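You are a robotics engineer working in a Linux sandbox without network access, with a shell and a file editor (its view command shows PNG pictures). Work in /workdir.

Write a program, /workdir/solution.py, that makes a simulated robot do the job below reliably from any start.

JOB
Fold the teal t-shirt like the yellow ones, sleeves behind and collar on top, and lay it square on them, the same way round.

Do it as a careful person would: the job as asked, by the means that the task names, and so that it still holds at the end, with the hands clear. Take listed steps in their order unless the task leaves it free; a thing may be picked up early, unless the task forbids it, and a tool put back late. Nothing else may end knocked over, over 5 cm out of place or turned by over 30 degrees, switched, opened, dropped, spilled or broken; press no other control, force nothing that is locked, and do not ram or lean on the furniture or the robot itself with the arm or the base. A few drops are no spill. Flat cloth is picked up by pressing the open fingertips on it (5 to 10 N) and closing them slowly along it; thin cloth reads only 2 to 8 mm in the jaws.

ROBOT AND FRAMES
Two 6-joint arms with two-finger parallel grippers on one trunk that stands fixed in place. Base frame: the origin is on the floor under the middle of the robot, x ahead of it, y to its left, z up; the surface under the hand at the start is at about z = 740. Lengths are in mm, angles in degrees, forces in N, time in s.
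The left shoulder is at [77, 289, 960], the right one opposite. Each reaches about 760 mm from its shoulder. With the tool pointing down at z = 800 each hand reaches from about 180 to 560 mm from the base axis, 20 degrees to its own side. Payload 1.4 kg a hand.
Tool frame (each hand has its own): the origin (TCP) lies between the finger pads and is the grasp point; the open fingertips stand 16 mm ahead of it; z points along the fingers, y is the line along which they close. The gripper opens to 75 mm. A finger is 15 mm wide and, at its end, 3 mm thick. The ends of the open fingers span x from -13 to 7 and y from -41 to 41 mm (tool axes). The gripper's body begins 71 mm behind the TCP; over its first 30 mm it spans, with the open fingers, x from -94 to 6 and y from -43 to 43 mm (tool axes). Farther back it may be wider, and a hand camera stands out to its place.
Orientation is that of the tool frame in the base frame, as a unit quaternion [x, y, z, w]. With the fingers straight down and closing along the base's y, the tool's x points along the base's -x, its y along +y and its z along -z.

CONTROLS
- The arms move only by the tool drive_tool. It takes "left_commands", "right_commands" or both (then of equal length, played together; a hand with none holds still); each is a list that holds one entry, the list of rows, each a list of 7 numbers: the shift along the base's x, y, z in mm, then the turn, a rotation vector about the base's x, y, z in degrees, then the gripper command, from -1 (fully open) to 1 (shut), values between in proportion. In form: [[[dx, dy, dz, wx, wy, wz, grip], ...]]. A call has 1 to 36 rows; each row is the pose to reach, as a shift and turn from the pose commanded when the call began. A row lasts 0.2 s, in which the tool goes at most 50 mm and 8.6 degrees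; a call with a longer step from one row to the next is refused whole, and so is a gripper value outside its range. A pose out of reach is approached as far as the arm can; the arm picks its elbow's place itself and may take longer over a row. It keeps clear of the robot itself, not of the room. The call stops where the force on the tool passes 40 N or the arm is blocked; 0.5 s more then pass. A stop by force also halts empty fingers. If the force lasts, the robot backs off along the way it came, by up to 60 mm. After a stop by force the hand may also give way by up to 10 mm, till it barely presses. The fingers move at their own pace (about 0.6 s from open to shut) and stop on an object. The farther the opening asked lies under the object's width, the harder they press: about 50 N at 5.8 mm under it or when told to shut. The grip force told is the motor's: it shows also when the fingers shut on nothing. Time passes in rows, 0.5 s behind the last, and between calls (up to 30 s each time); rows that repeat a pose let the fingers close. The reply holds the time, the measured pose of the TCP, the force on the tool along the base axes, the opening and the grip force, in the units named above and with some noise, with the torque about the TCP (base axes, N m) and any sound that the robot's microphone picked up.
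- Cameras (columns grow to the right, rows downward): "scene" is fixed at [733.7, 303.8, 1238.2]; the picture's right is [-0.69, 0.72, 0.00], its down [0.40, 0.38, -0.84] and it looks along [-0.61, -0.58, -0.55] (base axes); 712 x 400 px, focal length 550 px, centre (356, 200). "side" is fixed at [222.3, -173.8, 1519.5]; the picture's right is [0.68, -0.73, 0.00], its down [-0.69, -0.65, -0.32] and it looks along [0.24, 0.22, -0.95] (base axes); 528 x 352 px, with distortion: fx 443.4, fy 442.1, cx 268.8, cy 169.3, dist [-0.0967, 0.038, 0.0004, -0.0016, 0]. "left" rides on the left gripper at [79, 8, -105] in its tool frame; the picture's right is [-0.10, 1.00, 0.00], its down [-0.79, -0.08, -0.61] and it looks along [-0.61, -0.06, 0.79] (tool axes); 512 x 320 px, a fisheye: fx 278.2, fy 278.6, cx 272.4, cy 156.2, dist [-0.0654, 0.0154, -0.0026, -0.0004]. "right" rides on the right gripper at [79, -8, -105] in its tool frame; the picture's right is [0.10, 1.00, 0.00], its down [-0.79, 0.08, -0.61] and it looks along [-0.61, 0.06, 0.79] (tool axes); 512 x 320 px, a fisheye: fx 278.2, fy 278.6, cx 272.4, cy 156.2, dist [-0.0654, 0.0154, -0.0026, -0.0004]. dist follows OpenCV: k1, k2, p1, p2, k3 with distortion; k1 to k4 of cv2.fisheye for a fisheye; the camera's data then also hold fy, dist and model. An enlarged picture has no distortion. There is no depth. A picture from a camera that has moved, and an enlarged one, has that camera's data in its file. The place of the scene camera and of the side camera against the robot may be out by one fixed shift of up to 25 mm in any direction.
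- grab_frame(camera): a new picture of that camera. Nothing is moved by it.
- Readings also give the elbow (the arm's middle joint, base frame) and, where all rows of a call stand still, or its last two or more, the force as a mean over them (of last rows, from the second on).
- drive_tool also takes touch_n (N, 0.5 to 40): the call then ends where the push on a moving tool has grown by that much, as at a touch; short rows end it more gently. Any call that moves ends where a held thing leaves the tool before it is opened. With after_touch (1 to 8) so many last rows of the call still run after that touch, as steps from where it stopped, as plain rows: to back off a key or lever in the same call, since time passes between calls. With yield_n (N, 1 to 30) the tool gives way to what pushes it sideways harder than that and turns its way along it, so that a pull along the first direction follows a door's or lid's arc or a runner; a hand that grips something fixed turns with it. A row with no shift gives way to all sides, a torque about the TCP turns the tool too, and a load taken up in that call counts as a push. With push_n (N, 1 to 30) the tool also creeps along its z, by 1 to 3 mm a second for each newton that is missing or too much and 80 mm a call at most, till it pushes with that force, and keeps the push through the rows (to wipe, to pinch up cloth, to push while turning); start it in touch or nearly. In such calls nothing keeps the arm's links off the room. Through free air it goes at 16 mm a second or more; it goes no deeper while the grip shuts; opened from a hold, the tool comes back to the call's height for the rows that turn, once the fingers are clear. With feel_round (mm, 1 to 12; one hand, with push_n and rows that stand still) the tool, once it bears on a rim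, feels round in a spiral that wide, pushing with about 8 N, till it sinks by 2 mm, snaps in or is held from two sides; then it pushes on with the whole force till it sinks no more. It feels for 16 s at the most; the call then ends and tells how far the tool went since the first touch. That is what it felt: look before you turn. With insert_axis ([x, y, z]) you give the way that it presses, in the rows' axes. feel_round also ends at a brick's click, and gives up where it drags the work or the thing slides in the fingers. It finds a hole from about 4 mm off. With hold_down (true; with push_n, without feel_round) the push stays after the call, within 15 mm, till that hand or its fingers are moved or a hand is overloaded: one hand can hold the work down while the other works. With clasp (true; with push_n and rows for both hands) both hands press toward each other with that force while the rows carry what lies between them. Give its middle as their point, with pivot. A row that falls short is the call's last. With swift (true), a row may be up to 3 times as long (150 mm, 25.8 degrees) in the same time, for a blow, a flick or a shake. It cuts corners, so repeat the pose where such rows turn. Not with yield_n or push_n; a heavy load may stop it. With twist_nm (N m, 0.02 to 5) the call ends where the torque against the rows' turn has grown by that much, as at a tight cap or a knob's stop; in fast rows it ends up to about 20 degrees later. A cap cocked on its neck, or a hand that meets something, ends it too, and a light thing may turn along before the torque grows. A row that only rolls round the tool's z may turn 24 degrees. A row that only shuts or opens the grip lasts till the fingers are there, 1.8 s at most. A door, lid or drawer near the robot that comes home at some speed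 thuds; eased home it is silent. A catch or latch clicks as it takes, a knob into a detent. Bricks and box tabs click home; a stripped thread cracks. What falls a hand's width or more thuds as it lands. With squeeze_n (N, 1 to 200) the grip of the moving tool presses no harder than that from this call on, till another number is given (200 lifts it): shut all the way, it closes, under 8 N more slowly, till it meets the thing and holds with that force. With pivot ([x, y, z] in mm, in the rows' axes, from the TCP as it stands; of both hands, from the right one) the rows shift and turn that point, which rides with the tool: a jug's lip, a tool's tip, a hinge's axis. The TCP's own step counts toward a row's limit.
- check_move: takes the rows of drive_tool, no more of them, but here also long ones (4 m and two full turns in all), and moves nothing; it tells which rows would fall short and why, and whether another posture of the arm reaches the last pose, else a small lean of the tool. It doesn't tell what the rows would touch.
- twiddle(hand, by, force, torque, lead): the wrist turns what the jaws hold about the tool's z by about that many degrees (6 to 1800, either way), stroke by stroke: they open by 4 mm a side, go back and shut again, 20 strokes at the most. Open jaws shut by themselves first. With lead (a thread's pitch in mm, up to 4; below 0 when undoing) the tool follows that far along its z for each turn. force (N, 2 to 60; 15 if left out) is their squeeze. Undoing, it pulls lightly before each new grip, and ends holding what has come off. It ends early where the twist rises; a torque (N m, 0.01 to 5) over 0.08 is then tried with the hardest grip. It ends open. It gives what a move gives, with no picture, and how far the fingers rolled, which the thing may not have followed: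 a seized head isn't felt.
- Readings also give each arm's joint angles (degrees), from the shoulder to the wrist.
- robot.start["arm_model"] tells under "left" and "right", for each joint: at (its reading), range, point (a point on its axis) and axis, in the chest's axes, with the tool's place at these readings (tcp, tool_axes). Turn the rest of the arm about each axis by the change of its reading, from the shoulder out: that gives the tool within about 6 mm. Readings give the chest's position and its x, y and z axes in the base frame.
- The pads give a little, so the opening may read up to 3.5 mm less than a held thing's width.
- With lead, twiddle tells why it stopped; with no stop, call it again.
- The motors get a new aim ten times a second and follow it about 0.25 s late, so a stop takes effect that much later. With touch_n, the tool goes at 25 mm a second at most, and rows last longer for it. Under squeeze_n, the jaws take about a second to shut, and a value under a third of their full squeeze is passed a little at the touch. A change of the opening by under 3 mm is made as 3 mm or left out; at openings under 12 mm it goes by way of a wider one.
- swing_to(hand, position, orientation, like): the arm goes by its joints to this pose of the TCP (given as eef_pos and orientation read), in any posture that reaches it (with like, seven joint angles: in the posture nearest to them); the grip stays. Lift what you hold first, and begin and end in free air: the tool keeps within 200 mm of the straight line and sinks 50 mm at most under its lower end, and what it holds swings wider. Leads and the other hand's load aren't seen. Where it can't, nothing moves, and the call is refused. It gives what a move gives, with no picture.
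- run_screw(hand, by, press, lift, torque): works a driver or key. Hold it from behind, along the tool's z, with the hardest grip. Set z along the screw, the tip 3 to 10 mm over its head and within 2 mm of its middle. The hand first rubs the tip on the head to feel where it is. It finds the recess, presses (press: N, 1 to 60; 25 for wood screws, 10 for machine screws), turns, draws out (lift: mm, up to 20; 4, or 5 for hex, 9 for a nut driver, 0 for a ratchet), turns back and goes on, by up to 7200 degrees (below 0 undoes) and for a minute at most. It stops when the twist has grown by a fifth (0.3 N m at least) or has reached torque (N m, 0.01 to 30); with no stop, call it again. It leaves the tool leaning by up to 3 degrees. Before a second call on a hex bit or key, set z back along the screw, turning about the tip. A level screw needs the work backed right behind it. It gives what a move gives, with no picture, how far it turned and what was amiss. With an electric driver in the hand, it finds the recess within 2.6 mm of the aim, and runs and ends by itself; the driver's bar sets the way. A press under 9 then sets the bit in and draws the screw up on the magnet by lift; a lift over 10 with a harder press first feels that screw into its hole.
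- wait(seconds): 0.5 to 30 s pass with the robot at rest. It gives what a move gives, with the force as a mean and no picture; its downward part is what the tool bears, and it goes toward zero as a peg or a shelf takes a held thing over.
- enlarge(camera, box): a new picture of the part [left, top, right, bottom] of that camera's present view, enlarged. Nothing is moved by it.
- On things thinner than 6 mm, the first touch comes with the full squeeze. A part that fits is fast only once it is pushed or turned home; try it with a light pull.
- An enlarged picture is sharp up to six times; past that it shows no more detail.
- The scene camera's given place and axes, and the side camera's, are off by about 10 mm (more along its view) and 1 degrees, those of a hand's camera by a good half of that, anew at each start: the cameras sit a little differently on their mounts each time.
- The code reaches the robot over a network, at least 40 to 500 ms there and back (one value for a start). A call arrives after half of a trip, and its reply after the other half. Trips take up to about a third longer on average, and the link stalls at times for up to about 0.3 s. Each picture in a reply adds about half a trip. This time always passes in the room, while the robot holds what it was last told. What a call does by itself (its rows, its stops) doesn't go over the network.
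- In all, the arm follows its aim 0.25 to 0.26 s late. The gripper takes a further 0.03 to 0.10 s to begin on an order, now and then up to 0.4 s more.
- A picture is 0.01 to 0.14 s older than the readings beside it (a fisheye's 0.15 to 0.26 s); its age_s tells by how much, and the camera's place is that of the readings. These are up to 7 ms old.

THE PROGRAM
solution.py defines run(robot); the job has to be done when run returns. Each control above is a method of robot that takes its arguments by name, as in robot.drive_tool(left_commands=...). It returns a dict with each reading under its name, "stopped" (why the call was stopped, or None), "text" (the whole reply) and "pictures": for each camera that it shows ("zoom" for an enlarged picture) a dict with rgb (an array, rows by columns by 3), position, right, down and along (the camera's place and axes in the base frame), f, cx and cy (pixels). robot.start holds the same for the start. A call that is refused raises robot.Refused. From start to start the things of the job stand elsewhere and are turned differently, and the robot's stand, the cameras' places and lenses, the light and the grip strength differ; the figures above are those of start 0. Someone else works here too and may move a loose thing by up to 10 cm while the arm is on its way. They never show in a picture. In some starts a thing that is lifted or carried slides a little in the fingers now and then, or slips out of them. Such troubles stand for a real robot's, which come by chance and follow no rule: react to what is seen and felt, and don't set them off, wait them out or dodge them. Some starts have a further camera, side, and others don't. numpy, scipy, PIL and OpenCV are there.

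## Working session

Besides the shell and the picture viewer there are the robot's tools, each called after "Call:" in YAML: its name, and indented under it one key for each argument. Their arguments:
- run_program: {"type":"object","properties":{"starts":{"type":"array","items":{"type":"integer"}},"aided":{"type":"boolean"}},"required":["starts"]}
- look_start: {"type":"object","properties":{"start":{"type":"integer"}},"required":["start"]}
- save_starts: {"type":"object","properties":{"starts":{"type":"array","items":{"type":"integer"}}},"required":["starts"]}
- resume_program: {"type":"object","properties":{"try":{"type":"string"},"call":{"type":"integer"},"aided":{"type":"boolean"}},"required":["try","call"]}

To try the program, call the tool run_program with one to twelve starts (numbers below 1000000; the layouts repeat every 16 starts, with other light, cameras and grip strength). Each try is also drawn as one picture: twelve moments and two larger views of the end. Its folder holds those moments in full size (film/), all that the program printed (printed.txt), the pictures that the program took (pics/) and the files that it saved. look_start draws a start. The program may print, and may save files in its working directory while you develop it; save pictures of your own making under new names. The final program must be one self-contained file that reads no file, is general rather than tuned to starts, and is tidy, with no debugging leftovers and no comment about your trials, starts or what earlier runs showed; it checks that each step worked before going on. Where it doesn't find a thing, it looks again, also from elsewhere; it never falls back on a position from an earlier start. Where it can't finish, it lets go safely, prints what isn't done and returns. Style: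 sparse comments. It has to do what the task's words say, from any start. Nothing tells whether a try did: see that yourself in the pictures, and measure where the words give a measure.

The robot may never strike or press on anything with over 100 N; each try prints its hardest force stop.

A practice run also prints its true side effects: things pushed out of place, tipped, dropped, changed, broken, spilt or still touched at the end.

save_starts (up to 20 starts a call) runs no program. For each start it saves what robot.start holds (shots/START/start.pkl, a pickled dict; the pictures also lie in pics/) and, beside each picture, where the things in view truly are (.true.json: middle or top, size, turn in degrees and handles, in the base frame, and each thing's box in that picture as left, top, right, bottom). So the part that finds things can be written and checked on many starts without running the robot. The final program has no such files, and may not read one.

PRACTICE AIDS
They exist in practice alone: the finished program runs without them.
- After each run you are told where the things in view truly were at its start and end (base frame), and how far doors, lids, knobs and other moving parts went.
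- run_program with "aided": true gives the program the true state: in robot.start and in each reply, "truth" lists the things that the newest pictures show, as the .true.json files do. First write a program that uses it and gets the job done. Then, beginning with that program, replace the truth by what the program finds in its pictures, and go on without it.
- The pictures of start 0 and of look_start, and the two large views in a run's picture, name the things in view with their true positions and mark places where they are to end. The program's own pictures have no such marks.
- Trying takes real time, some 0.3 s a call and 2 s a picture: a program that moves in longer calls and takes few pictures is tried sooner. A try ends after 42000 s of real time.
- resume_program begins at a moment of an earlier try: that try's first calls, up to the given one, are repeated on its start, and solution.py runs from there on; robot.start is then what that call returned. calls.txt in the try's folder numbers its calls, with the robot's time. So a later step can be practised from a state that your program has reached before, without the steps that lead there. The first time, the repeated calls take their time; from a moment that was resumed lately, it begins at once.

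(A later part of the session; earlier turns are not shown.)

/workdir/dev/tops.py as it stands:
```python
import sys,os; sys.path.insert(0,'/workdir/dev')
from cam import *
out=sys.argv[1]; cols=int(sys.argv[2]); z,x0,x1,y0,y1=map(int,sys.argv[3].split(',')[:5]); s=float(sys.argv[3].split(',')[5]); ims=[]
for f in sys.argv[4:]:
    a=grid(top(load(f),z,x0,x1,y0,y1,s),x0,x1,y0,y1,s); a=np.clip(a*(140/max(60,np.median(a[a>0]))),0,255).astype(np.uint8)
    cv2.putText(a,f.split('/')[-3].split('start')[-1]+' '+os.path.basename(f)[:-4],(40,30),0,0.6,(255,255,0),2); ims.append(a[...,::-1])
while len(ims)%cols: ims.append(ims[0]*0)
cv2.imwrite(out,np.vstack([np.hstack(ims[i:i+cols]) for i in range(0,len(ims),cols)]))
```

View /tmp/a.png

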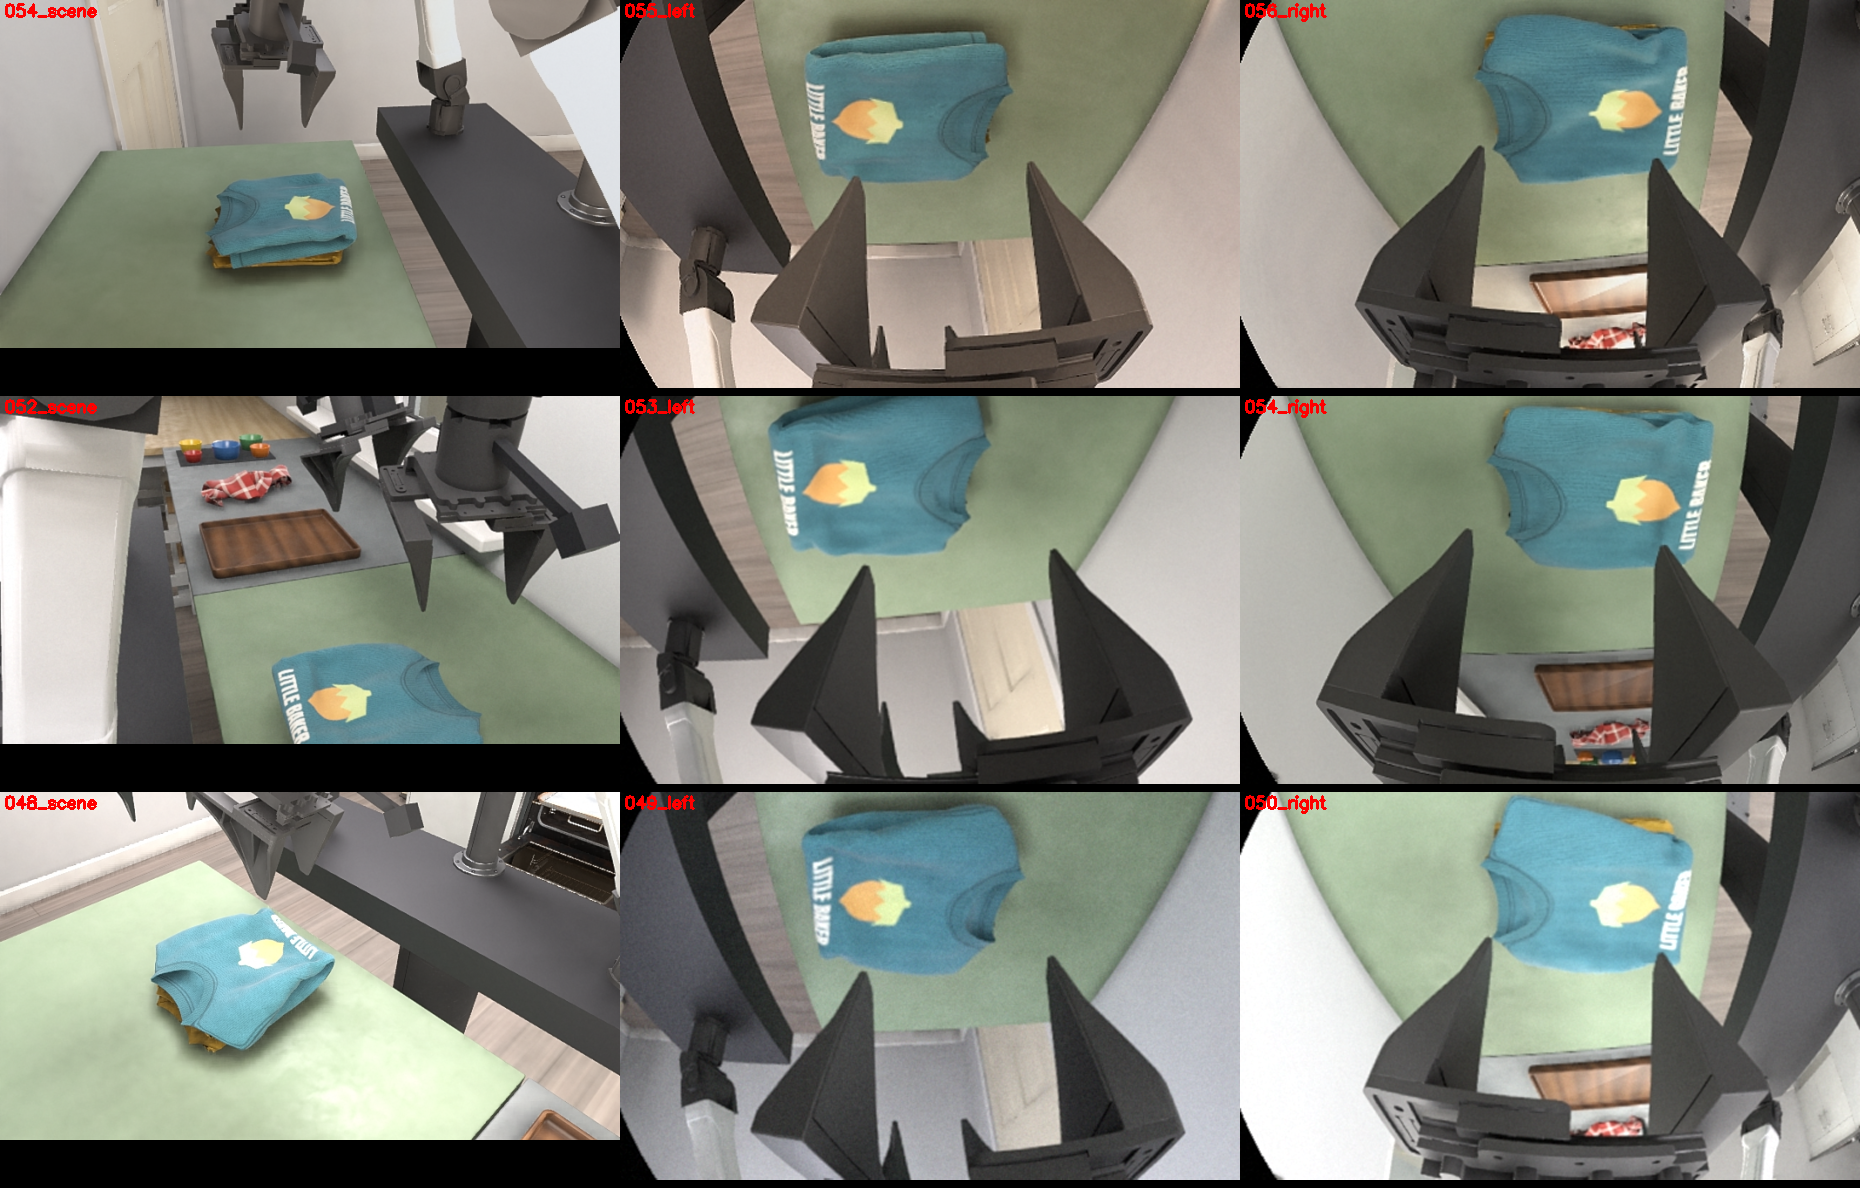

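View /tmp/b.png

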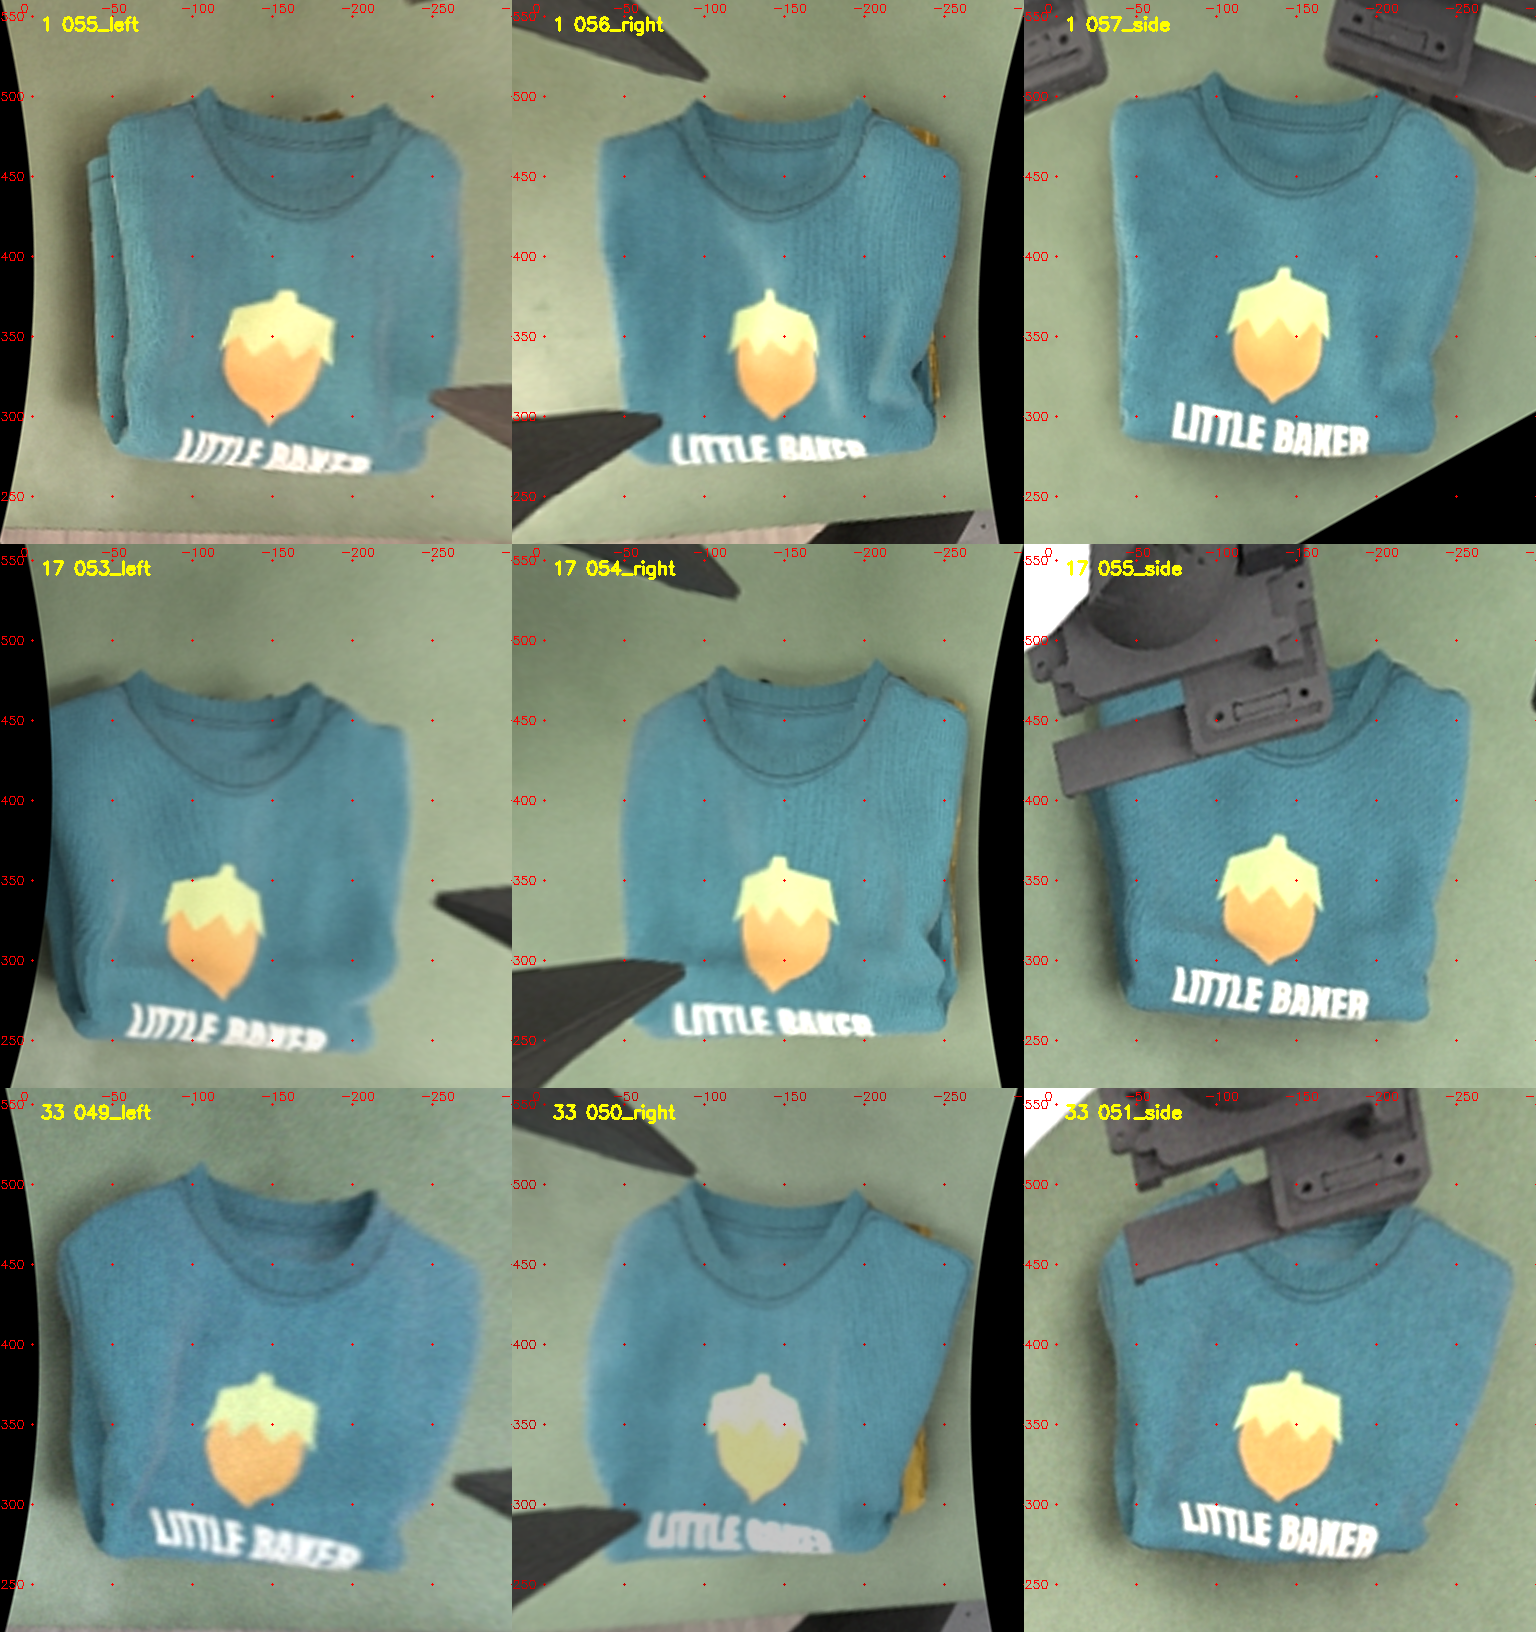

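```bash
cd /workdir; for s in 17 33 49 65 81 97 113 129 145 161 177; do echo == $s; grep -E 'truth|stop|force|block' runs/008_start$s/log.txt | sed -n '3,$p' | sed 's/"own_corners"://; s/"lies_open":[0-9.]*,//' | cut -c1-260 | uniq -f1 | head -8; done
```

```text
== 17
   [16] truth {"centre":[391,21,747],"top_z":761,[[365,-205,742],[446,-205,742],[344,137,745],[430,120,741]],"neck":[383,218,742]} pile [([433.0, -386.0], -3.0), ([423.0, -389.0], 0.0)]
   [22] truth {"centre":[473,124,746],"top_z":760,[[249,161,742],[247,91,742],[592,162,745],[568,78,741]],"neck":[669,117,742]} pile [([433.0, -386.0], -3.0), ([423.0, -389.0], 0.0)]
   [26] truth {"centre":[473,124,746],"top_z":760,[[249,161,742],[247,91,742],[592,162,745],[568,78,741]],"neck":[669,117,742]} pile [([400.0, -145.0], -4.0), ([390.0, -144.0], -2.0)]
   [33] truth {"centre":[633,-140,836],"top_z":943,[[616,-70,746],[610,-157,741],[633,-123,775],[620,-164,787]],"neck":[678,-122,742]} pile [([400.0, -145.0], -4.0), ([390.0, -144.0], -2.0)]
   [36] truth {"centre":[453,-141,842],"top_z":940,[[496,-43,755],[515,-217,767],[484,-130,802],[488,-159,792]],"neck":[522,-153,755]} pile [([400.0, -145.0], -4.0), ([390.0, -144.0], -2.0)]
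   [42] truth {"centre":[374,-135,791],"top_z":819,[[460,-39,757],[472,-209,795],[426,-123,791],[433,-152,786]],"neck":[488,-145,783]} pile [([400.0, -145.0], -4.0), ([390.0, -144.0], -2.0)]
   [47] truth {"centre":[385,-366,790],"top_z":819,[[486,-281,756],[463,-459,792],[439,-364,791],[439,-394,786]],"neck":[494,-400,783]} pile [([405.0, -385.0], -18.0), ([390.0, -144.0], -2.0)]
== 33
   [16] truth {"centre":[388,24,747],"top_z":768,[[361,-204,742],[470,-189,741],[340,138,745],[429,122,741]],"neck":[380,222,742]} pile [([433.0, -386.0], -3.0), ([423.0, -389.0], 0.0)]
   [22] truth {"centre":[475,128,747],"top_z":765,[[251,161,742],[258,70,742],[593,169,745],[571,81,741]],"neck":[673,122,742]} pile [([433.0, -386.0], -3.0), ([423.0, -389.0], 0.0)]
   [26] truth {"centre":[475,128,747],"top_z":765,[[251,161,742],[258,70,742],[593,169,745],[571,81,741]],"neck":[673,122,742]} pile [([398.0, -143.0], -4.0), ([388.0, -142.0], -2.0)]
   [32] truth {"centre":[542,-135,929],"top_z":1034,[[527,-83,841],[511,-233,813],[538,-161,848],[533,-138,864]],"neck":[564,-138,819]} pile [([398.0, -143.0], -4.0), ([388.0, -142.0], -2.0)]
   [38] truth {"centre":[374,-132,792],"top_z":819,[[462,-66,790],[436,-253,767],[446,-157,789],[457,-116,788]],"neck":[490,-150,783]} pile [([398.0, -143.0], -4.0), ([388.0, -142.0], -2.0)]
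   [43] truth {"centre":[382,-369,791],"top_z":818,[[484,-326,790],[415,-502,767],[447,-411,788],[467,-371,787]],"neck":[492,-410,783]} pile [([403.0, -384.0], -14.0), ([393.0, -384.0], -16.0)]
== 49
   [16] truth {"centre":[388,22,746],"top_z":760,[[365,-205,742],[437,-204,742],[342,134,745],[428,125,741]],"neck":[382,219,742]} pile [([433.0, -386.0], -3.0), ([423.0, -389.0], 0.0)]
   [22] truth {"centre":[531,-30,746],"top_z":760,[[310,-21,742],[314,-90,741],[643,20,744],[632,-66,741]],"neck":[725,-21,742]} pile [([433.0, -386.0], -3.0), ([423.0, -389.0], 0.0)]
   [27] truth {"centre":[630,-26,825],"top_z":890,[[440,-92,742],[463,-57,783],[715,-4,844],[737,-41,841]],"neck":[767,3,850]} pile [([433.0, -386.0], -3.0), ([423.0, -389.0], 0.0)]
   [33] truth {"centre":[528,-27,755],"top_z":792,[[391,-110,742],[409,-74,752],[604,17,751],[638,-31,746]],"neck":[679,17,746]} pile [([433.0, -386.0], -3.0), ([423.0, -389.0], 0.0)]
   [43] truth {"centre":[554,-201,804],"top_z":916,[[422,-147,742],[463,-147,746],[589,-224,836],[620,-260,871]],"neck":[645,-252,879]} pile [([434.0, -368.0], 3.0), ([423.0, -373.0], 6.0)]
   [49] truth {"centre":[429,-159,760],"top_z":806,[[289,-119,742],[327,-113,746],[470,-178,766],[502,-234,764]],"neck":[545,-199,742]} pile [([434.0, -368.0], 3.0), ([423.0, -373.0], 6.0)]
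== 65
   [16] truth {"centre":[390,23,747],"top_z":765,[[366,-205,742],[439,-204,741],[343,138,745],[430,126,741]],"neck":[381,220,742]} pile [([433.0, -386.0], -3.0), ([423.0, -389.0], 0.0)]
   [22] truth {"centre":[530,-31,746],"top_z":764,[[310,-14,742],[306,-81,741],[648,15,744],[629,-68,741]],"neck":[724,-26,742]} pile [([433.0, -386.0], -3.0), ([423.0, -389.0], 0.0)]
   [27] truth {"centre":[568,-28,757],"top_z":806,[[344,-33,742],[358,-44,751],[663,-22,770],[680,-53,756]],"neck":[742,-12,786]} pile [([433.0, -386.0], -3.0), ([423.0, -389.0], 0.0)]
[28] lay t=60.3 real=1938 stopped in row 11 (right hand): the force on the tool passed its limit at 51 N (the readings are from after the stop); the commanded pose is now the measured one 
   [33] truth {"centre":[512,-11,750],"top_z":783,[[300,8,742],[312,-14,744],[602,-1,749],[613,-47,741]],"neck":[679,3,749]} pile [([433.0, -386.0], -3.0), ([423.0, -389.0], 0.0)]
[35] push t=76.6 real=2086 stopped in row 23 (right hand): the force on the tool passed its limit at 40 N (the readings are from after the stop); the commanded pose is now the measured one 
   [37] truth {"centre":[501,15,751],"top_z":780,[[287,71,742],[294,46,745],[604,3,747],[593,-51,741]],"neck":[678,-36,754]} pile [([373.0, -100.0], -5.0), ([365.0, -97.0], -4.0)]
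   [43] truth {"centre":[423,2,771],"top_z":834,[[323,132,742],[283,68,742],[478,1,746],[485,-63,742]],"neck":[540,-67,754]} pile [([343.0, -92.0], 5.0), ([305.0, -88.0], 6.0)]
== 81
   [16] truth {"centre":[388,20,747],"top_z":764,[[349,-213,742],[441,-204,741],[343,134,745],[419,116,741]],"neck":[383,218,742]} pile [([433.0, -386.0], -3.0), ([423.0, -389.0], 0.0)]
   [22] truth {"centre":[518,-27,747],"top_z":762,[[293,-9,742],[308,-95,741],[627,26,745],[608,-50,741]],"neck":[710,-14,742]} pile [([433.0, -386.0], -3.0), ([423.0, -389.0], 0.0)]
[23] press t=54.9 real=1468 stopped in row 7 (left hand): the force on the tool passed its limit at 54 N (the readings are from after the stop); the commanded pose is now the measured one 
   [27] truth {"centre":[640,-11,847],"top_z":956,[[616,57,752],[645,-77,772],[642,19,770],[624,-7,772]],"neck":[695,2,742]} pile [([433.0, -386.0], -3.0), ([423.0, -389.0], 0.0)]
   [33] truth {"centre":[552,-19,755],"top_z":788,[[597,53,742],[595,-98,742],[619,10,744],[602,1,741]],"neck":[682,3,742]} pile [([433.0, -386.0], -3.0), ([423.0, -389.0], 0.0)]
   [37] truth {"centre":[550,35,755],"top_z":787,[[627,60,742],[535,-62,742],[621,13,744],[603,15,741]],"neck":[666,-32,742]} pile [([345.0, -68.0], -6.0), ([335.0, -64.0], -4.0)]
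   [41] truth {"centre":[554,35,755],"top_z":791,[[629,60,742],[536,-61,742],[622,13,744],[604,16,741]],"neck":[666,-32,742]} pile [([356.0, -69.0], -9.0), ([381.0, -86.0], 6.0)]
   [44] truth {"centre":[466,6,781],"top_z":851,[[543,40,742],[500,-62,787],[525,-13,753],[521,-10,741]],"neck":[562,-57,742]} pile [([351.0, -68.0], -11.0), ([374.0, -85.0], 4.0)]
== 97
   [16] truth {"centre":[387,21,747],"top_z":765,[[362,-207,742],[445,-204,741],[339,137,745],[416,114,741]],"neck":[377,218,742]} pile [([433.0, -386.0], -3.0), ([423.0, -389.0], 0.0)]
   [22] truth {"centre":[533,-33,747],"top_z":763,[[307,-14,742],[307,-91,741],[649,17,745],[626,-61,741]],"neck":[729,-22,742]} pile [([433.0, -386.0], -3.0), ([423.0, -389.0], 0.0)]
   [27] truth {"centre":[633,-22,818],"top_z":922,[[615,50,742],[627,-75,741],[638,16,751],[611,-48,756]],"neck":[717,-29,742]} pile [([433.0, -386.0], -3.0), ([423.0, -389.0], 0.0)]
   [33] truth {"centre":[556,-31,752],"top_z":780,[[600,71,742],[609,-88,747],[615,9,745],[590,-48,745]],"neck":[695,-26,742]} pile [([433.0, -386.0], -3.0), ([423.0, -389.0], 0.0)]
   [37] truth {"centre":[555,29,752],"top_z":779,[[655,75,742],[553,-50,747],[624,17,745],[568,-9,745]],"neck":[658,-63,742]} pile [([355.0, -69.0], -4.0), ([345.0, -68.0], -2.0)]
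   [43] truth {"centre":[443,21,778],"top_z":841,[[539,124,747],[519,-33,753],[475,7,786],[521,5,750]],"neck":[495,-61,747]} pile [([355.0, -69.0], -4.0), ([345.0, -68.0], -2.0)]
   [49] truth {"centre":[342,39,772],"top_z":815,[[434,159,747],[451,18,767],[367,22,782],[432,53,761]],"neck":[413,-61,783]} pile [([354.0, -69.0], -3.0), ([342.0, -68.0], 1.0)]
   [54] truth {"centre":[415,-272,766],"top_z":809,[[499,-139,748],[524,-299,765],[444,-300,766],[503,-258,754]],"neck":[487,-374,783]} pile [([421.0, -398.0], -8.0), ([410.0, -396.0], -4.0)]
== 113
   [16] truth {"centre":[387,23,747],"top_z":764,[[322,-205,742],[441,-193,742],[342,140,746],[426,125,741]],"neck":[384,222,742]} pile [([433.0, -386.0], -3.0), ([423.0, -389.0], 0.0)]
   [22] truth {"centre":[513,-27,747],"top_z":764,[[284,1,742],[314,-112,742],[621,31,745],[610,-53,741]],"neck":[706,-9,742]} pile [([433.0, -386.0], -3.0), ([423.0, -389.0], 0.0)]
[23] press t=57.8 real=1462 stopped in row 10 (left hand): the force on the tool passed its limit at 41 N (the readings are from after the stop); the commanded pose is now the measured one 
   [27] truth {"centre":[602,-44,784],"top_z":915,[[457,-157,753],[629,-137,742],[625,22,745],[611,-54,741]],"neck":[718,-1,742]} pile [([433.0, -386.0], -3.0), ([423.0, -389.0], 0.0)]
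   [33] truth {"centre":[567,-53,755],"top_z":791,[[443,-157,753],[622,-135,742],[623,14,745],[603,-57,741]],"neck":[702,-32,742]} pile [([433.0, -386.0], -3.0), ([423.0, -389.0], 0.0)]
[35] push t=92.3 real=2127 stopped in row 17 (right hand): the force on the tool passed its limit at 40 N (the readings are from after the stop); the commanded pose is now the measured one 
   [37] truth {"centre":[567,-48,755],"top_z":793,[[436,-88,751],[615,-139,742],[624,14,745],[603,-56,741]],"neck":[702,-33,742]} pile [([375.0, -183.0], -5.0), ([365.0, -180.0], -3.0)]
[39] edge t=100.9 real=2295 stopped in row 19 (left hand): the force on the tool passed its limit at 40 N (the readings are from after the stop); the commanded pose is now the measured one 
== 129
   [16] truth {"centre":[386,24,747],"top_z":766,[[368,-206,742],[418,-204,742],[349,141,745],[437,134,741]],"neck":[381,220,742]} pile [([433.0, -386.0], -3.0), ([423.0, -389.0], 0.0)]
   [22] truth {"centre":[521,-26,747],"top_z":763,[[302,-31,742],[307,-78,741],[632,14,745],[622,-73,741]],"neck":[711,-20,742]} pile [([433.0, -386.0], -3.0), ([423.0, -389.0], 0.0)]
[23] press t=59.5 real=1541 stopped in row 10 (right hand): the force on the tool passed its limit at 41 N (the readings are from after the stop); the commanded pose is now the measured one 
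   [27] truth {"centre":[600,6,783],"top_z":906,[[570,59,742],[401,47,753],[662,33,750],[638,-54,741]],"neck":[737,-15,742]} pile [([433.0, -386.0], -3.0), ([423.0, -389.0], 0.0)]
   [33] truth {"centre":[554,6,754],"top_z":797,[[565,59,741],[383,40,753],[614,44,745],[634,-46,742]],"neck":[700,34,742]} pile [([433.0, -386.0], -3.0), ([423.0, -389.0], 0.0)]
   [37] truth {"centre":[549,21,754],"top_z":796,[[571,68,741],[398,112,753],[616,45,745],[619,-48,742]],"neck":[699,19,742]} pile [([345.0, -69.0], -4.0), ([335.0, -68.0], -3.0)]
   [43] truth {"centre":[408,-5,781],"top_z":847,[[441,-1,754],[384,100,760],[451,14,760],[461,-72,749]],"neck":[527,-4,742]} pile [([333.0, -74.0], -2.0), ([282.0, -100.0], 12.0)]
[45] release t=111.8 real=2836 stopped in row 2 (left hand): the arm was blocked (arm near the robot's body); the commanded pose is now the measured one 
== 145
   [16] truth {"centre":[390,22,747],"top_z":762,[[375,-208,742],[430,-202,741],[352,140,744],[437,135,741]],"neck":[383,219,742]} pile [([433.0, -386.0], -3.0), ([423.0, -389.0], 0.0)]
   [22] truth {"centre":[530,-31,747],"top_z":764,[[308,-26,742],[311,-81,741],[647,9,744],[634,-72,741]],"neck":[723,-27,742]} pile [([433.0, -386.0], -3.0), ([423.0, -389.0], 0.0)]
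   [27] truth {"centre":[642,-30,875],"top_z":950,[[478,-85,742],[438,-49,855],[729,-20,913],[758,-50,890]],"neck":[770,0,915]} pile [([433.0, -386.0], -3.0), ([423.0, -389.0], 0.0)]
   [33] truth {"centre":[492,-29,756],"top_z":795,[[378,-36,741],[300,-81,742],[568,-3,759],[602,-20,750]],"neck":[628,22,765]} pile [([433.0, -386.0], -3.0), ([423.0, -389.0], 0.0)]
[39] edge t=88.2 real=2633 stopped in row 17 (right hand): the force on the tool passed its limit at 52 N (the readings are from after the stop); the commanded pose is now the measured one 
   [41] truth {"centre":[502,-42,755],"top_z":794,[[390,-39,742],[309,-77,743],[570,-31,754],[607,-42,750]],"neck":[631,3,770]} pile [([448.0, -377.0], 1.0), ([452.0, -376.0], 5.0)]
   [45] truth {"centre":[470,-241,794],"top_z":849,[[398,-44,742],[315,-135,753],[508,-310,820],[531,-327,783]],"neck":[577,-330,829]} pile [([509.0, -190.0], 15.0), ([534.0, -153.0], 35.0)]
   [51] truth {"centre":[461,-243,781],"top_z":842,[[398,-44,742],[315,-135,753],[489,-315,790],[523,-327,755]],"neck":[515,-393,768]} pile [([509.0, -190.0], 15.0), ([534.0, -153.0], 35.0)]
== 161
   [16] truth {"centre":[386,21,747],"top_z":763,[[362,-207,742],[418,-204,741],[350,141,745],[430,141,741]],"neck":[384,217,742]} pile [([433.0, -386.0], -3.0), ([423.0, -389.0], 0.0)]
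   [22] truth {"centre":[513,-24,747],"top_z":762,[[292,-27,742],[301,-83,741],[626,22,745],[626,-56,742]],"neck":[704,-11,742]} pile [([433.0, -386.0], -3.0), ([423.0, -389.0], 0.0)]
[23] press t=59.7 real=1489 stopped in row 10 (right hand): the force on the tool passed its limit at 45 N (the readings are from after the stop); the commanded pose is now the measured one 
   [27] truth {"centre":[552,-1,772],"top_z":884,[[482,80,742],[326,-16,752],[618,29,745],[627,-50,742]],"neck":[701,7,742]} pile [([433.0, -386.0], -3.0), ([423.0, -389.0], 0.0)]
   [33] truth {"centre":[522,4,752],"top_z":789,[[486,72,741],[327,-7,752],[591,44,744],[611,-33,742]],"neck":[677,35,742]} pile [([433.0, -386.0], -3.0), ([423.0, -389.0], 0.0)]
[35] push t=91.8 real=2091 stopped in row 21 (right hand): the force on the tool passed its limit at 40 N (the readings are from after the stop); the commanded pose is now the measured one 
   [37] truth {"centre":[519,12,753],"top_z":790,[[489,79,741],[324,23,753],[591,44,744],[606,-33,742]],"neck":[676,30,742]} pile [([348.0, -125.0], -4.0), ([339.0, -123.0], -3.0)]
   [43] truth {"centre":[411,-17,797],"top_z":871,[[393,19,798],[463,53,751],[440,25,778],[465,-39,752]],"neck":[497,23,742]} pile [([349.0, -102.0], 4.0), ([319.0, -76.0], 8.0)]
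== 177
   [16] truth {"centre":[388,22,747],"top_z":765,[[361,-205,742],[443,-203,741],[341,136,745],[427,122,741]],"neck":[380,220,742]} pile [([433.0, -386.0], -3.0), ([423.0, -389.0], 0.0)]
[18] turn t=60.1 real=1783 stopped in row 25 (left hand): the arm was blocked (arm near the other arm); the commanded pose is now the measured one 
   [22] truth {"centre":[534,-32,746],"top_z":760,[[311,-7,742],[310,-88,741],[649,14,745],[634,-72,741]],"neck":[729,-29,742]} pile [([433.0, -386.0], -3.0), ([423.0, -389.0], 0.0)]
   [27] truth {"centre":[643,-25,821],"top_z":920,[[597,22,742],[593,-76,742],[645,12,762],[633,-49,768]],"neck":[717,-26,742]} pile [([433.0, -386.0], -3.0), ([423.0, -389.0], 0.0)]
   [33] truth {"centre":[564,-28,755],"top_z":781,[[598,37,742],[579,-74,741],[619,3,746],[605,-49,741]],"neck":[689,-22,742]} pile [([433.0, -386.0], -3.0), ([423.0, -389.0], 0.0)]
   [37] truth {"centre":[562,-7,756],"top_z":788,[[611,43,742],[561,-57,741],[622,3,745],[594,-42,741]],"neck":[681,-41,742]} pile [([353.0, -67.0], -3.0), ([343.0, -66.0], -1.0)]
   [41] truth {"centre":[562,-8,756],"top_z":786,[[614,44,742],[561,-57,741],[621,4,745],[593,-42,741]],"neck":[680,-40,742]} pile [([352.0, -67.0], -3.0), ([340.0, -65.0], -1.0)]
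   [44] truth {"centre":[435,7,782],"top_z":840,[[447,73,742],[484,-40,742],[475,45,745],[484,-9,750]],"neck":[540,32,742]} pile [([352.0, -67.0], -3.0), ([340.0, -65.0], -1.0)]
```

```bash
cd /workdir; for s in 161 129 113 81 65; do echo == $s; grep -A2 -E 'stopped' runs/008_start$s/log.txt | cut -c1-200; done; grep -B3 -A3 '\[23\]' runs/008_start161/log.txt | cut -c1-200;  grep -A14 '\[34\]' runs/008_start161/log.txt | cut -c1-200
```

```text
== 161
[23] press t=59.7 real=1489 stopped in row 10 (right hand): the force on the tool passed its limit at 45 N (the readings are from after the stop); the commanded pose is now the measured one 
     l tip=[468.0, -13.0, 747.0] err=[44.0, -38.0, 13.0] [-10.0, -6.0, 0.0] F=[0.3, -1.1, 0.1] w=50.0 
     r tip=[444.0, -125.0, 743.0] err=[5.0, -19.0, 9.0] [-4.0, -0.0, -2.0] F=[-0.7, -1.6, 6.0] w=50.0
--
[35] push t=91.8 real=2091 stopped in row 21 (right hand): the force on the tool passed its limit at 40 N (the readings are from after the stop); the commanded pose is now the measured one 
     l tip=[323.0, 310.0, 945.0] err=[-7.0, 10.0, -5.0] [2.0, 3.0, 0.0] F=[0.6, -0.1, 0.1] w=74.7 
     r tip=[354.0, -220.0, 741.0] err=[34.0, -41.0, -139.0] [-2.0, -1.0, -1.0] F=[-2.8, 2.1, 0.4] w=75.1
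--
[52] push t=125.7 real=3085 stopped in row 6 (right hand): the force on the tool passed its limit at 144 N (the readings are from after the stop); the commanded pose is now the measured one 
     l tip=[323.0, 310.0, 944.0] err=[-7.0, 10.0, -6.0] [3.0, 3.0, 1.0] F=[0.9, 0.4, -0.2] w=75.1 
     r tip=[319.0, -27.0, 774.0] err=[-95.0, 227.0, -106.0] [-0.0, -2.0, 10.0] F=[0.8, -1.3, -3.3] w=74.7
== 129
[23] press t=59.5 real=1541 stopped in row 10 (right hand): the force on the tool passed its limit at 41 N (the readings are from after the stop); the commanded pose is now the measured one 
     l tip=[470.0, 35.0, 744.0] err=[13.0, 6.0, 10.0] [0.0, -0.0, 3.0] F=[-1.4, 1.4, 5.7] w=49.7 
     r tip=[466.0, -122.0, 744.0] err=[-3.0, -11.0, 10.0] [-1.0, 2.0, -2.0] F=[-0.1, -0.7, 5.6] w=49.3
--
[45] release t=111.8 real=2836 stopped in row 2 (left hand): the arm was blocked (arm near the robot's body); the commanded pose is now the measured one 
     l tip=[244.0, 7.0, 798.0] err=[19.0, -21.0, -97.0] [-0.0, -1.0, 0.0] F=[-0.2, -0.5, 0.1] w=34.6 
     r tip=[240.0, -132.0, 802.0] err=[25.0, 20.0, -93.0] [1.0, -2.0, 0.0] F=[0.4, -0.2, 0.9] w=34.9
== 113
[23] press t=57.8 real=1462 stopped in row 10 (left hand): the force on the tool passed its limit at 41 N (the readings are from after the stop); the commanded pose is now the measured one 
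     l tip=[470.0, 53.0, 743.0] err=[4.0, 19.0, 9.0] [5.0, 0.0, 5.0] F=[-1.4, 0.6, 5.8] w=64.8 
     r tip=[482.0, -115.0, 745.0] err=[1.0, -10.0, 11.0] [-2.0, 2.0, -3.0] F=[0.2, -0.6, 6.0] w=65.3
--
[35] push t=92.3 real=2127 stopped in row 17 (right hand): the force on the tool passed its limit at 40 N (the readings are from after the stop); the commanded pose is now the measured one 
     l tip=[333.0, 300.0, 940.0] err=[3.0, 0.0, -10.0] [1.0, 0.0, -0.0] F=[0.5, 0.0, -0.3] w=75.0 
     r tip=[388.0, -279.0, 741.0] err=[56.0, -106.0, -139.0] [-3.0, -2.0, -1.0] F=[-4.2, 2.2, 0.5] w=75.0
--
[39] edge t=100.9 real=2295 stopped in row 19 (left hand): the force on the tool passed its limit at 40 N (the readings are from after the stop); the commanded pose is now the measured one 
     l tip=[440.0, 35.0, 764.0] err=[-40.0, -1.0, 8.0] [1.0, 2.0, 1.0] F=[-0.2, 0.8, 1.6] w=58.8 
     r tip=[491.0, -106.0, 805.0] err=[-6.0, -3.0, 49.0] [2.0, -7.0, -0.0] F=[2.0, 1.4, -3.2] w=58.8
--
[53] push t=123.5 real=2472 stopped in row 6 (right hand): the force on the tool passed its limit at 42 N (the readings are from after the stop); the commanded pose is now the measured one 
     l tip=[346.0, 289.0, 855.0] err=[16.0, -11.0, -95.0] [1.0, 1.0, 0.0] F=[0.4, -0.6, -0.2] w=75.0 
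     r tip=[359.0, -27.0, 763.0] err=[-56.0, 227.0, -117.0] [2.0, -2.0, 3.0] F=[-4.1, -5.8, 6.0] w=74.8
== 81
[23] press t=54.9 real=1468 stopped in row 7 (left hand): the force on the tool passed its limit at 54 N (the readings are from after the stop); the commanded pose is now the measured one 
     l tip=[487.0, 37.0, 747.0] err=[10.0, 11.0, 13.0] [1.0, -2.0, 1.0] F=[0.8, -1.2, 1.2] w=64.0 
     r tip=[485.0, -109.0, 745.0] err=[-2.0, -12.0, 11.0] [-3.0, -0.0, -2.0] F=[4.0, 1.0, 1.9] w=65.0
== 65
[28] lay t=60.3 real=1938 stopped in row 11 (right hand): the force on the tool passed its limit at 51 N (the readings are from after the stop); the commanded pose is now the measured one 
     l tip=[608.0, -33.0, 759.0] err=[126.0, -60.0, -1.0] [-33.0, -1.0, 44.0] F=[-4.1, 2.7, 1.6] w=8.4 
     r tip=[392.0, -2.0, 747.0] err=[-97.0, 101.0, -13.0] [18.0, 33.0, -85.0] F=[-1.6, -2.2, 6.0] w=4.7
--
[35] push t=76.6 real=2086 stopped in row 23 (right hand): the force on the tool passed its limit at 40 N (the readings are from after the stop); the commanded pose is now the measured one 
     l tip=[332.0, 300.0, 946.0] err=[2.0, -0.0, -4.0] [1.0, 1.0, -1.0] F=[0.2, -1.0, 0.4] w=75.0 
     r tip=[377.0, -199.0, 742.0] err=[15.0, -24.0, -138.0] [-1.0, -0.0, -1.0] F=[-3.7, 0.9, 0.2] w=74.7
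     l tip=[506.0, 91.0, 878.0] err=[6.0, -9.0, -92.0] [-1.0, -0.0, 1.0] F=[8.9, -5.1, 1.2] w=75.1 
     r tip=[497.0, -153.0, 870.0] err=[-3.0, -3.0, -100.0] [-1.0, 1.0, -2.0] F=[-0.2, -0.4, -1.8] w=74.7
   [22] truth {"centre":[513,-24,747],"top_z":762,"own_corners":[[292,-27,742],[301,-83,741],[626,22,745],[626,-56,742]],"lies_open":0.52,"neck":[704,-11,742]} pile [([433.0, -386.0], -3.0), ([423.0, 
[23] press t=59.7 real=1489 stopped in row 10 (right hand): the force on the tool passed its limit at 45 N (the readings are from after the stop); the commanded pose is now the measured one 
     l tip=[468.0, -13.0, 747.0] err=[44.0, -38.0, 13.0] [-10.0, -6.0, 0.0] F=[0.3, -1.1, 0.1] w=50.0 
     r tip=[444.0, -125.0, 743.0] err=[5.0, -19.0, 9.0] [-4.0, -0.0, -2.0] F=[-0.7, -1.6, 6.0] w=50.0
[24] pinch t=68.1 real=1760  
[34] down t=86.9 real=2046  
     l tip=[323.0, 310.0, 946.0] err=[-7.0, 10.0, -4.0] [3.0, 3.0, 0.0] F=[4.9, -0.3, 2.6] w=74.7 
     r tip=[475.0, -517.0, 757.0] err=[-0.0, -2.0, 7.0] [-1.0, -1.0, 1.0] F=[-0.2, -0.5, 2.1] w=75.1
[35] push t=91.8 real=2091 stopped in row 21 (right hand): the force on the tool passed its limit at 40 N (the readings are from after the stop); the commanded pose is now the measured one 
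     l tip=[323.0, 310.0, 945.0] err=[-7.0, 10.0, -5.0] [2.0, 3.0, 0.0] F=[0.6, -0.1, 0.1] w=74.7 
     r tip=[354.0, -220.0, 741.0] err=[34.0, -41.0, -139.0] [-2.0, -1.0, -1.0] F=[-2.8, 2.1, 0.4] w=75.1
   [37] truth {"centre":[519,12,753],"top_z":790,"own_corners":[[489,79,741],[324,23,753],[591,44,744],[606,-33,742]],"lies_open":0.37,"neck":[676,30,742]} pile [([348.0, -125.0], -4.0), ([339.0, -123
[38] go t=95.9 real=2170  
     l tip=[323.0, 310.0, 945.0] err=[-7.0, 10.0, -5.0] [2.0, 3.0, 0.0] F=[0.1, -0.3, 0.4] w=74.7 
     r tip=[357.0, -221.0, 762.0] err=[3.0, -1.0, 1.0] [1.0, -1.0, -2.0] F=[-3.2, -0.8, -0.3] w=75.1
[39] press t=100.2 real=2275  
     l tip=[477.0, 40.0, 753.0] err=[-3.0, 9.0, 17.0] [3.0, 1.0, 1.0] F=[-0.1, 0.1, 6.3] w=64.8 
     r tip=[502.0, -107.0, 749.0] err=[9.0, -6.0, 13.0] [-0.0, -1.0, -0.0] F=[1.2, 0.1, 2.3] w=64.4
[40] pinch t=103.8 real=2496  
     l tip=[482.0, 35.0, 754.0] err=[-0.0, 4.0, 18.0] [2.0, -0.0, 0.0] F=[-5.0, 2.8, 6.8] w=10.0 
```

```bash
cd /workdir; python3 dev/tops.py /tmp/c.png 4 748,250,520,-260,300,1.15 $(for s in 1 17 33 49 65 81 97 113 129 145 161 177; do ls runs/008_start$s/pics/*_right.png | sed -n 2p; done); python3 dev/tops.py /tmp/d.png 4 748,250,520,-260,300,1.15 $(for s in 1 17 33 49 65 81 97 113 129 145 161 177; do ls runs/008_start$s/pics/*_left.png | sed -n 4p; done); python3 - <<'EOF'
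import cv2,numpy as np
a=cv2.imread('/tmp/c.png'); b=cv2.imread('/tmp/d.png'); print(a.shape)
h=a.shape[0]//3; w=a.shape[1]//4
T=[]
for i in range(12):
    r,c=divmod(i,4); T.append(np.hstack([b[r*h:(r+1)*h,c*w:c*w+w//2],a[r*h:(r+1)*h,c*w+w//2:(c+1)*w]]))
cv2.imwrite('/tmp/e.png',np.vstack([np.hstack(T[i:i+3]) for i in range(0,12,3)]))
EOF
```

```text
(933, 2576, 3)
```

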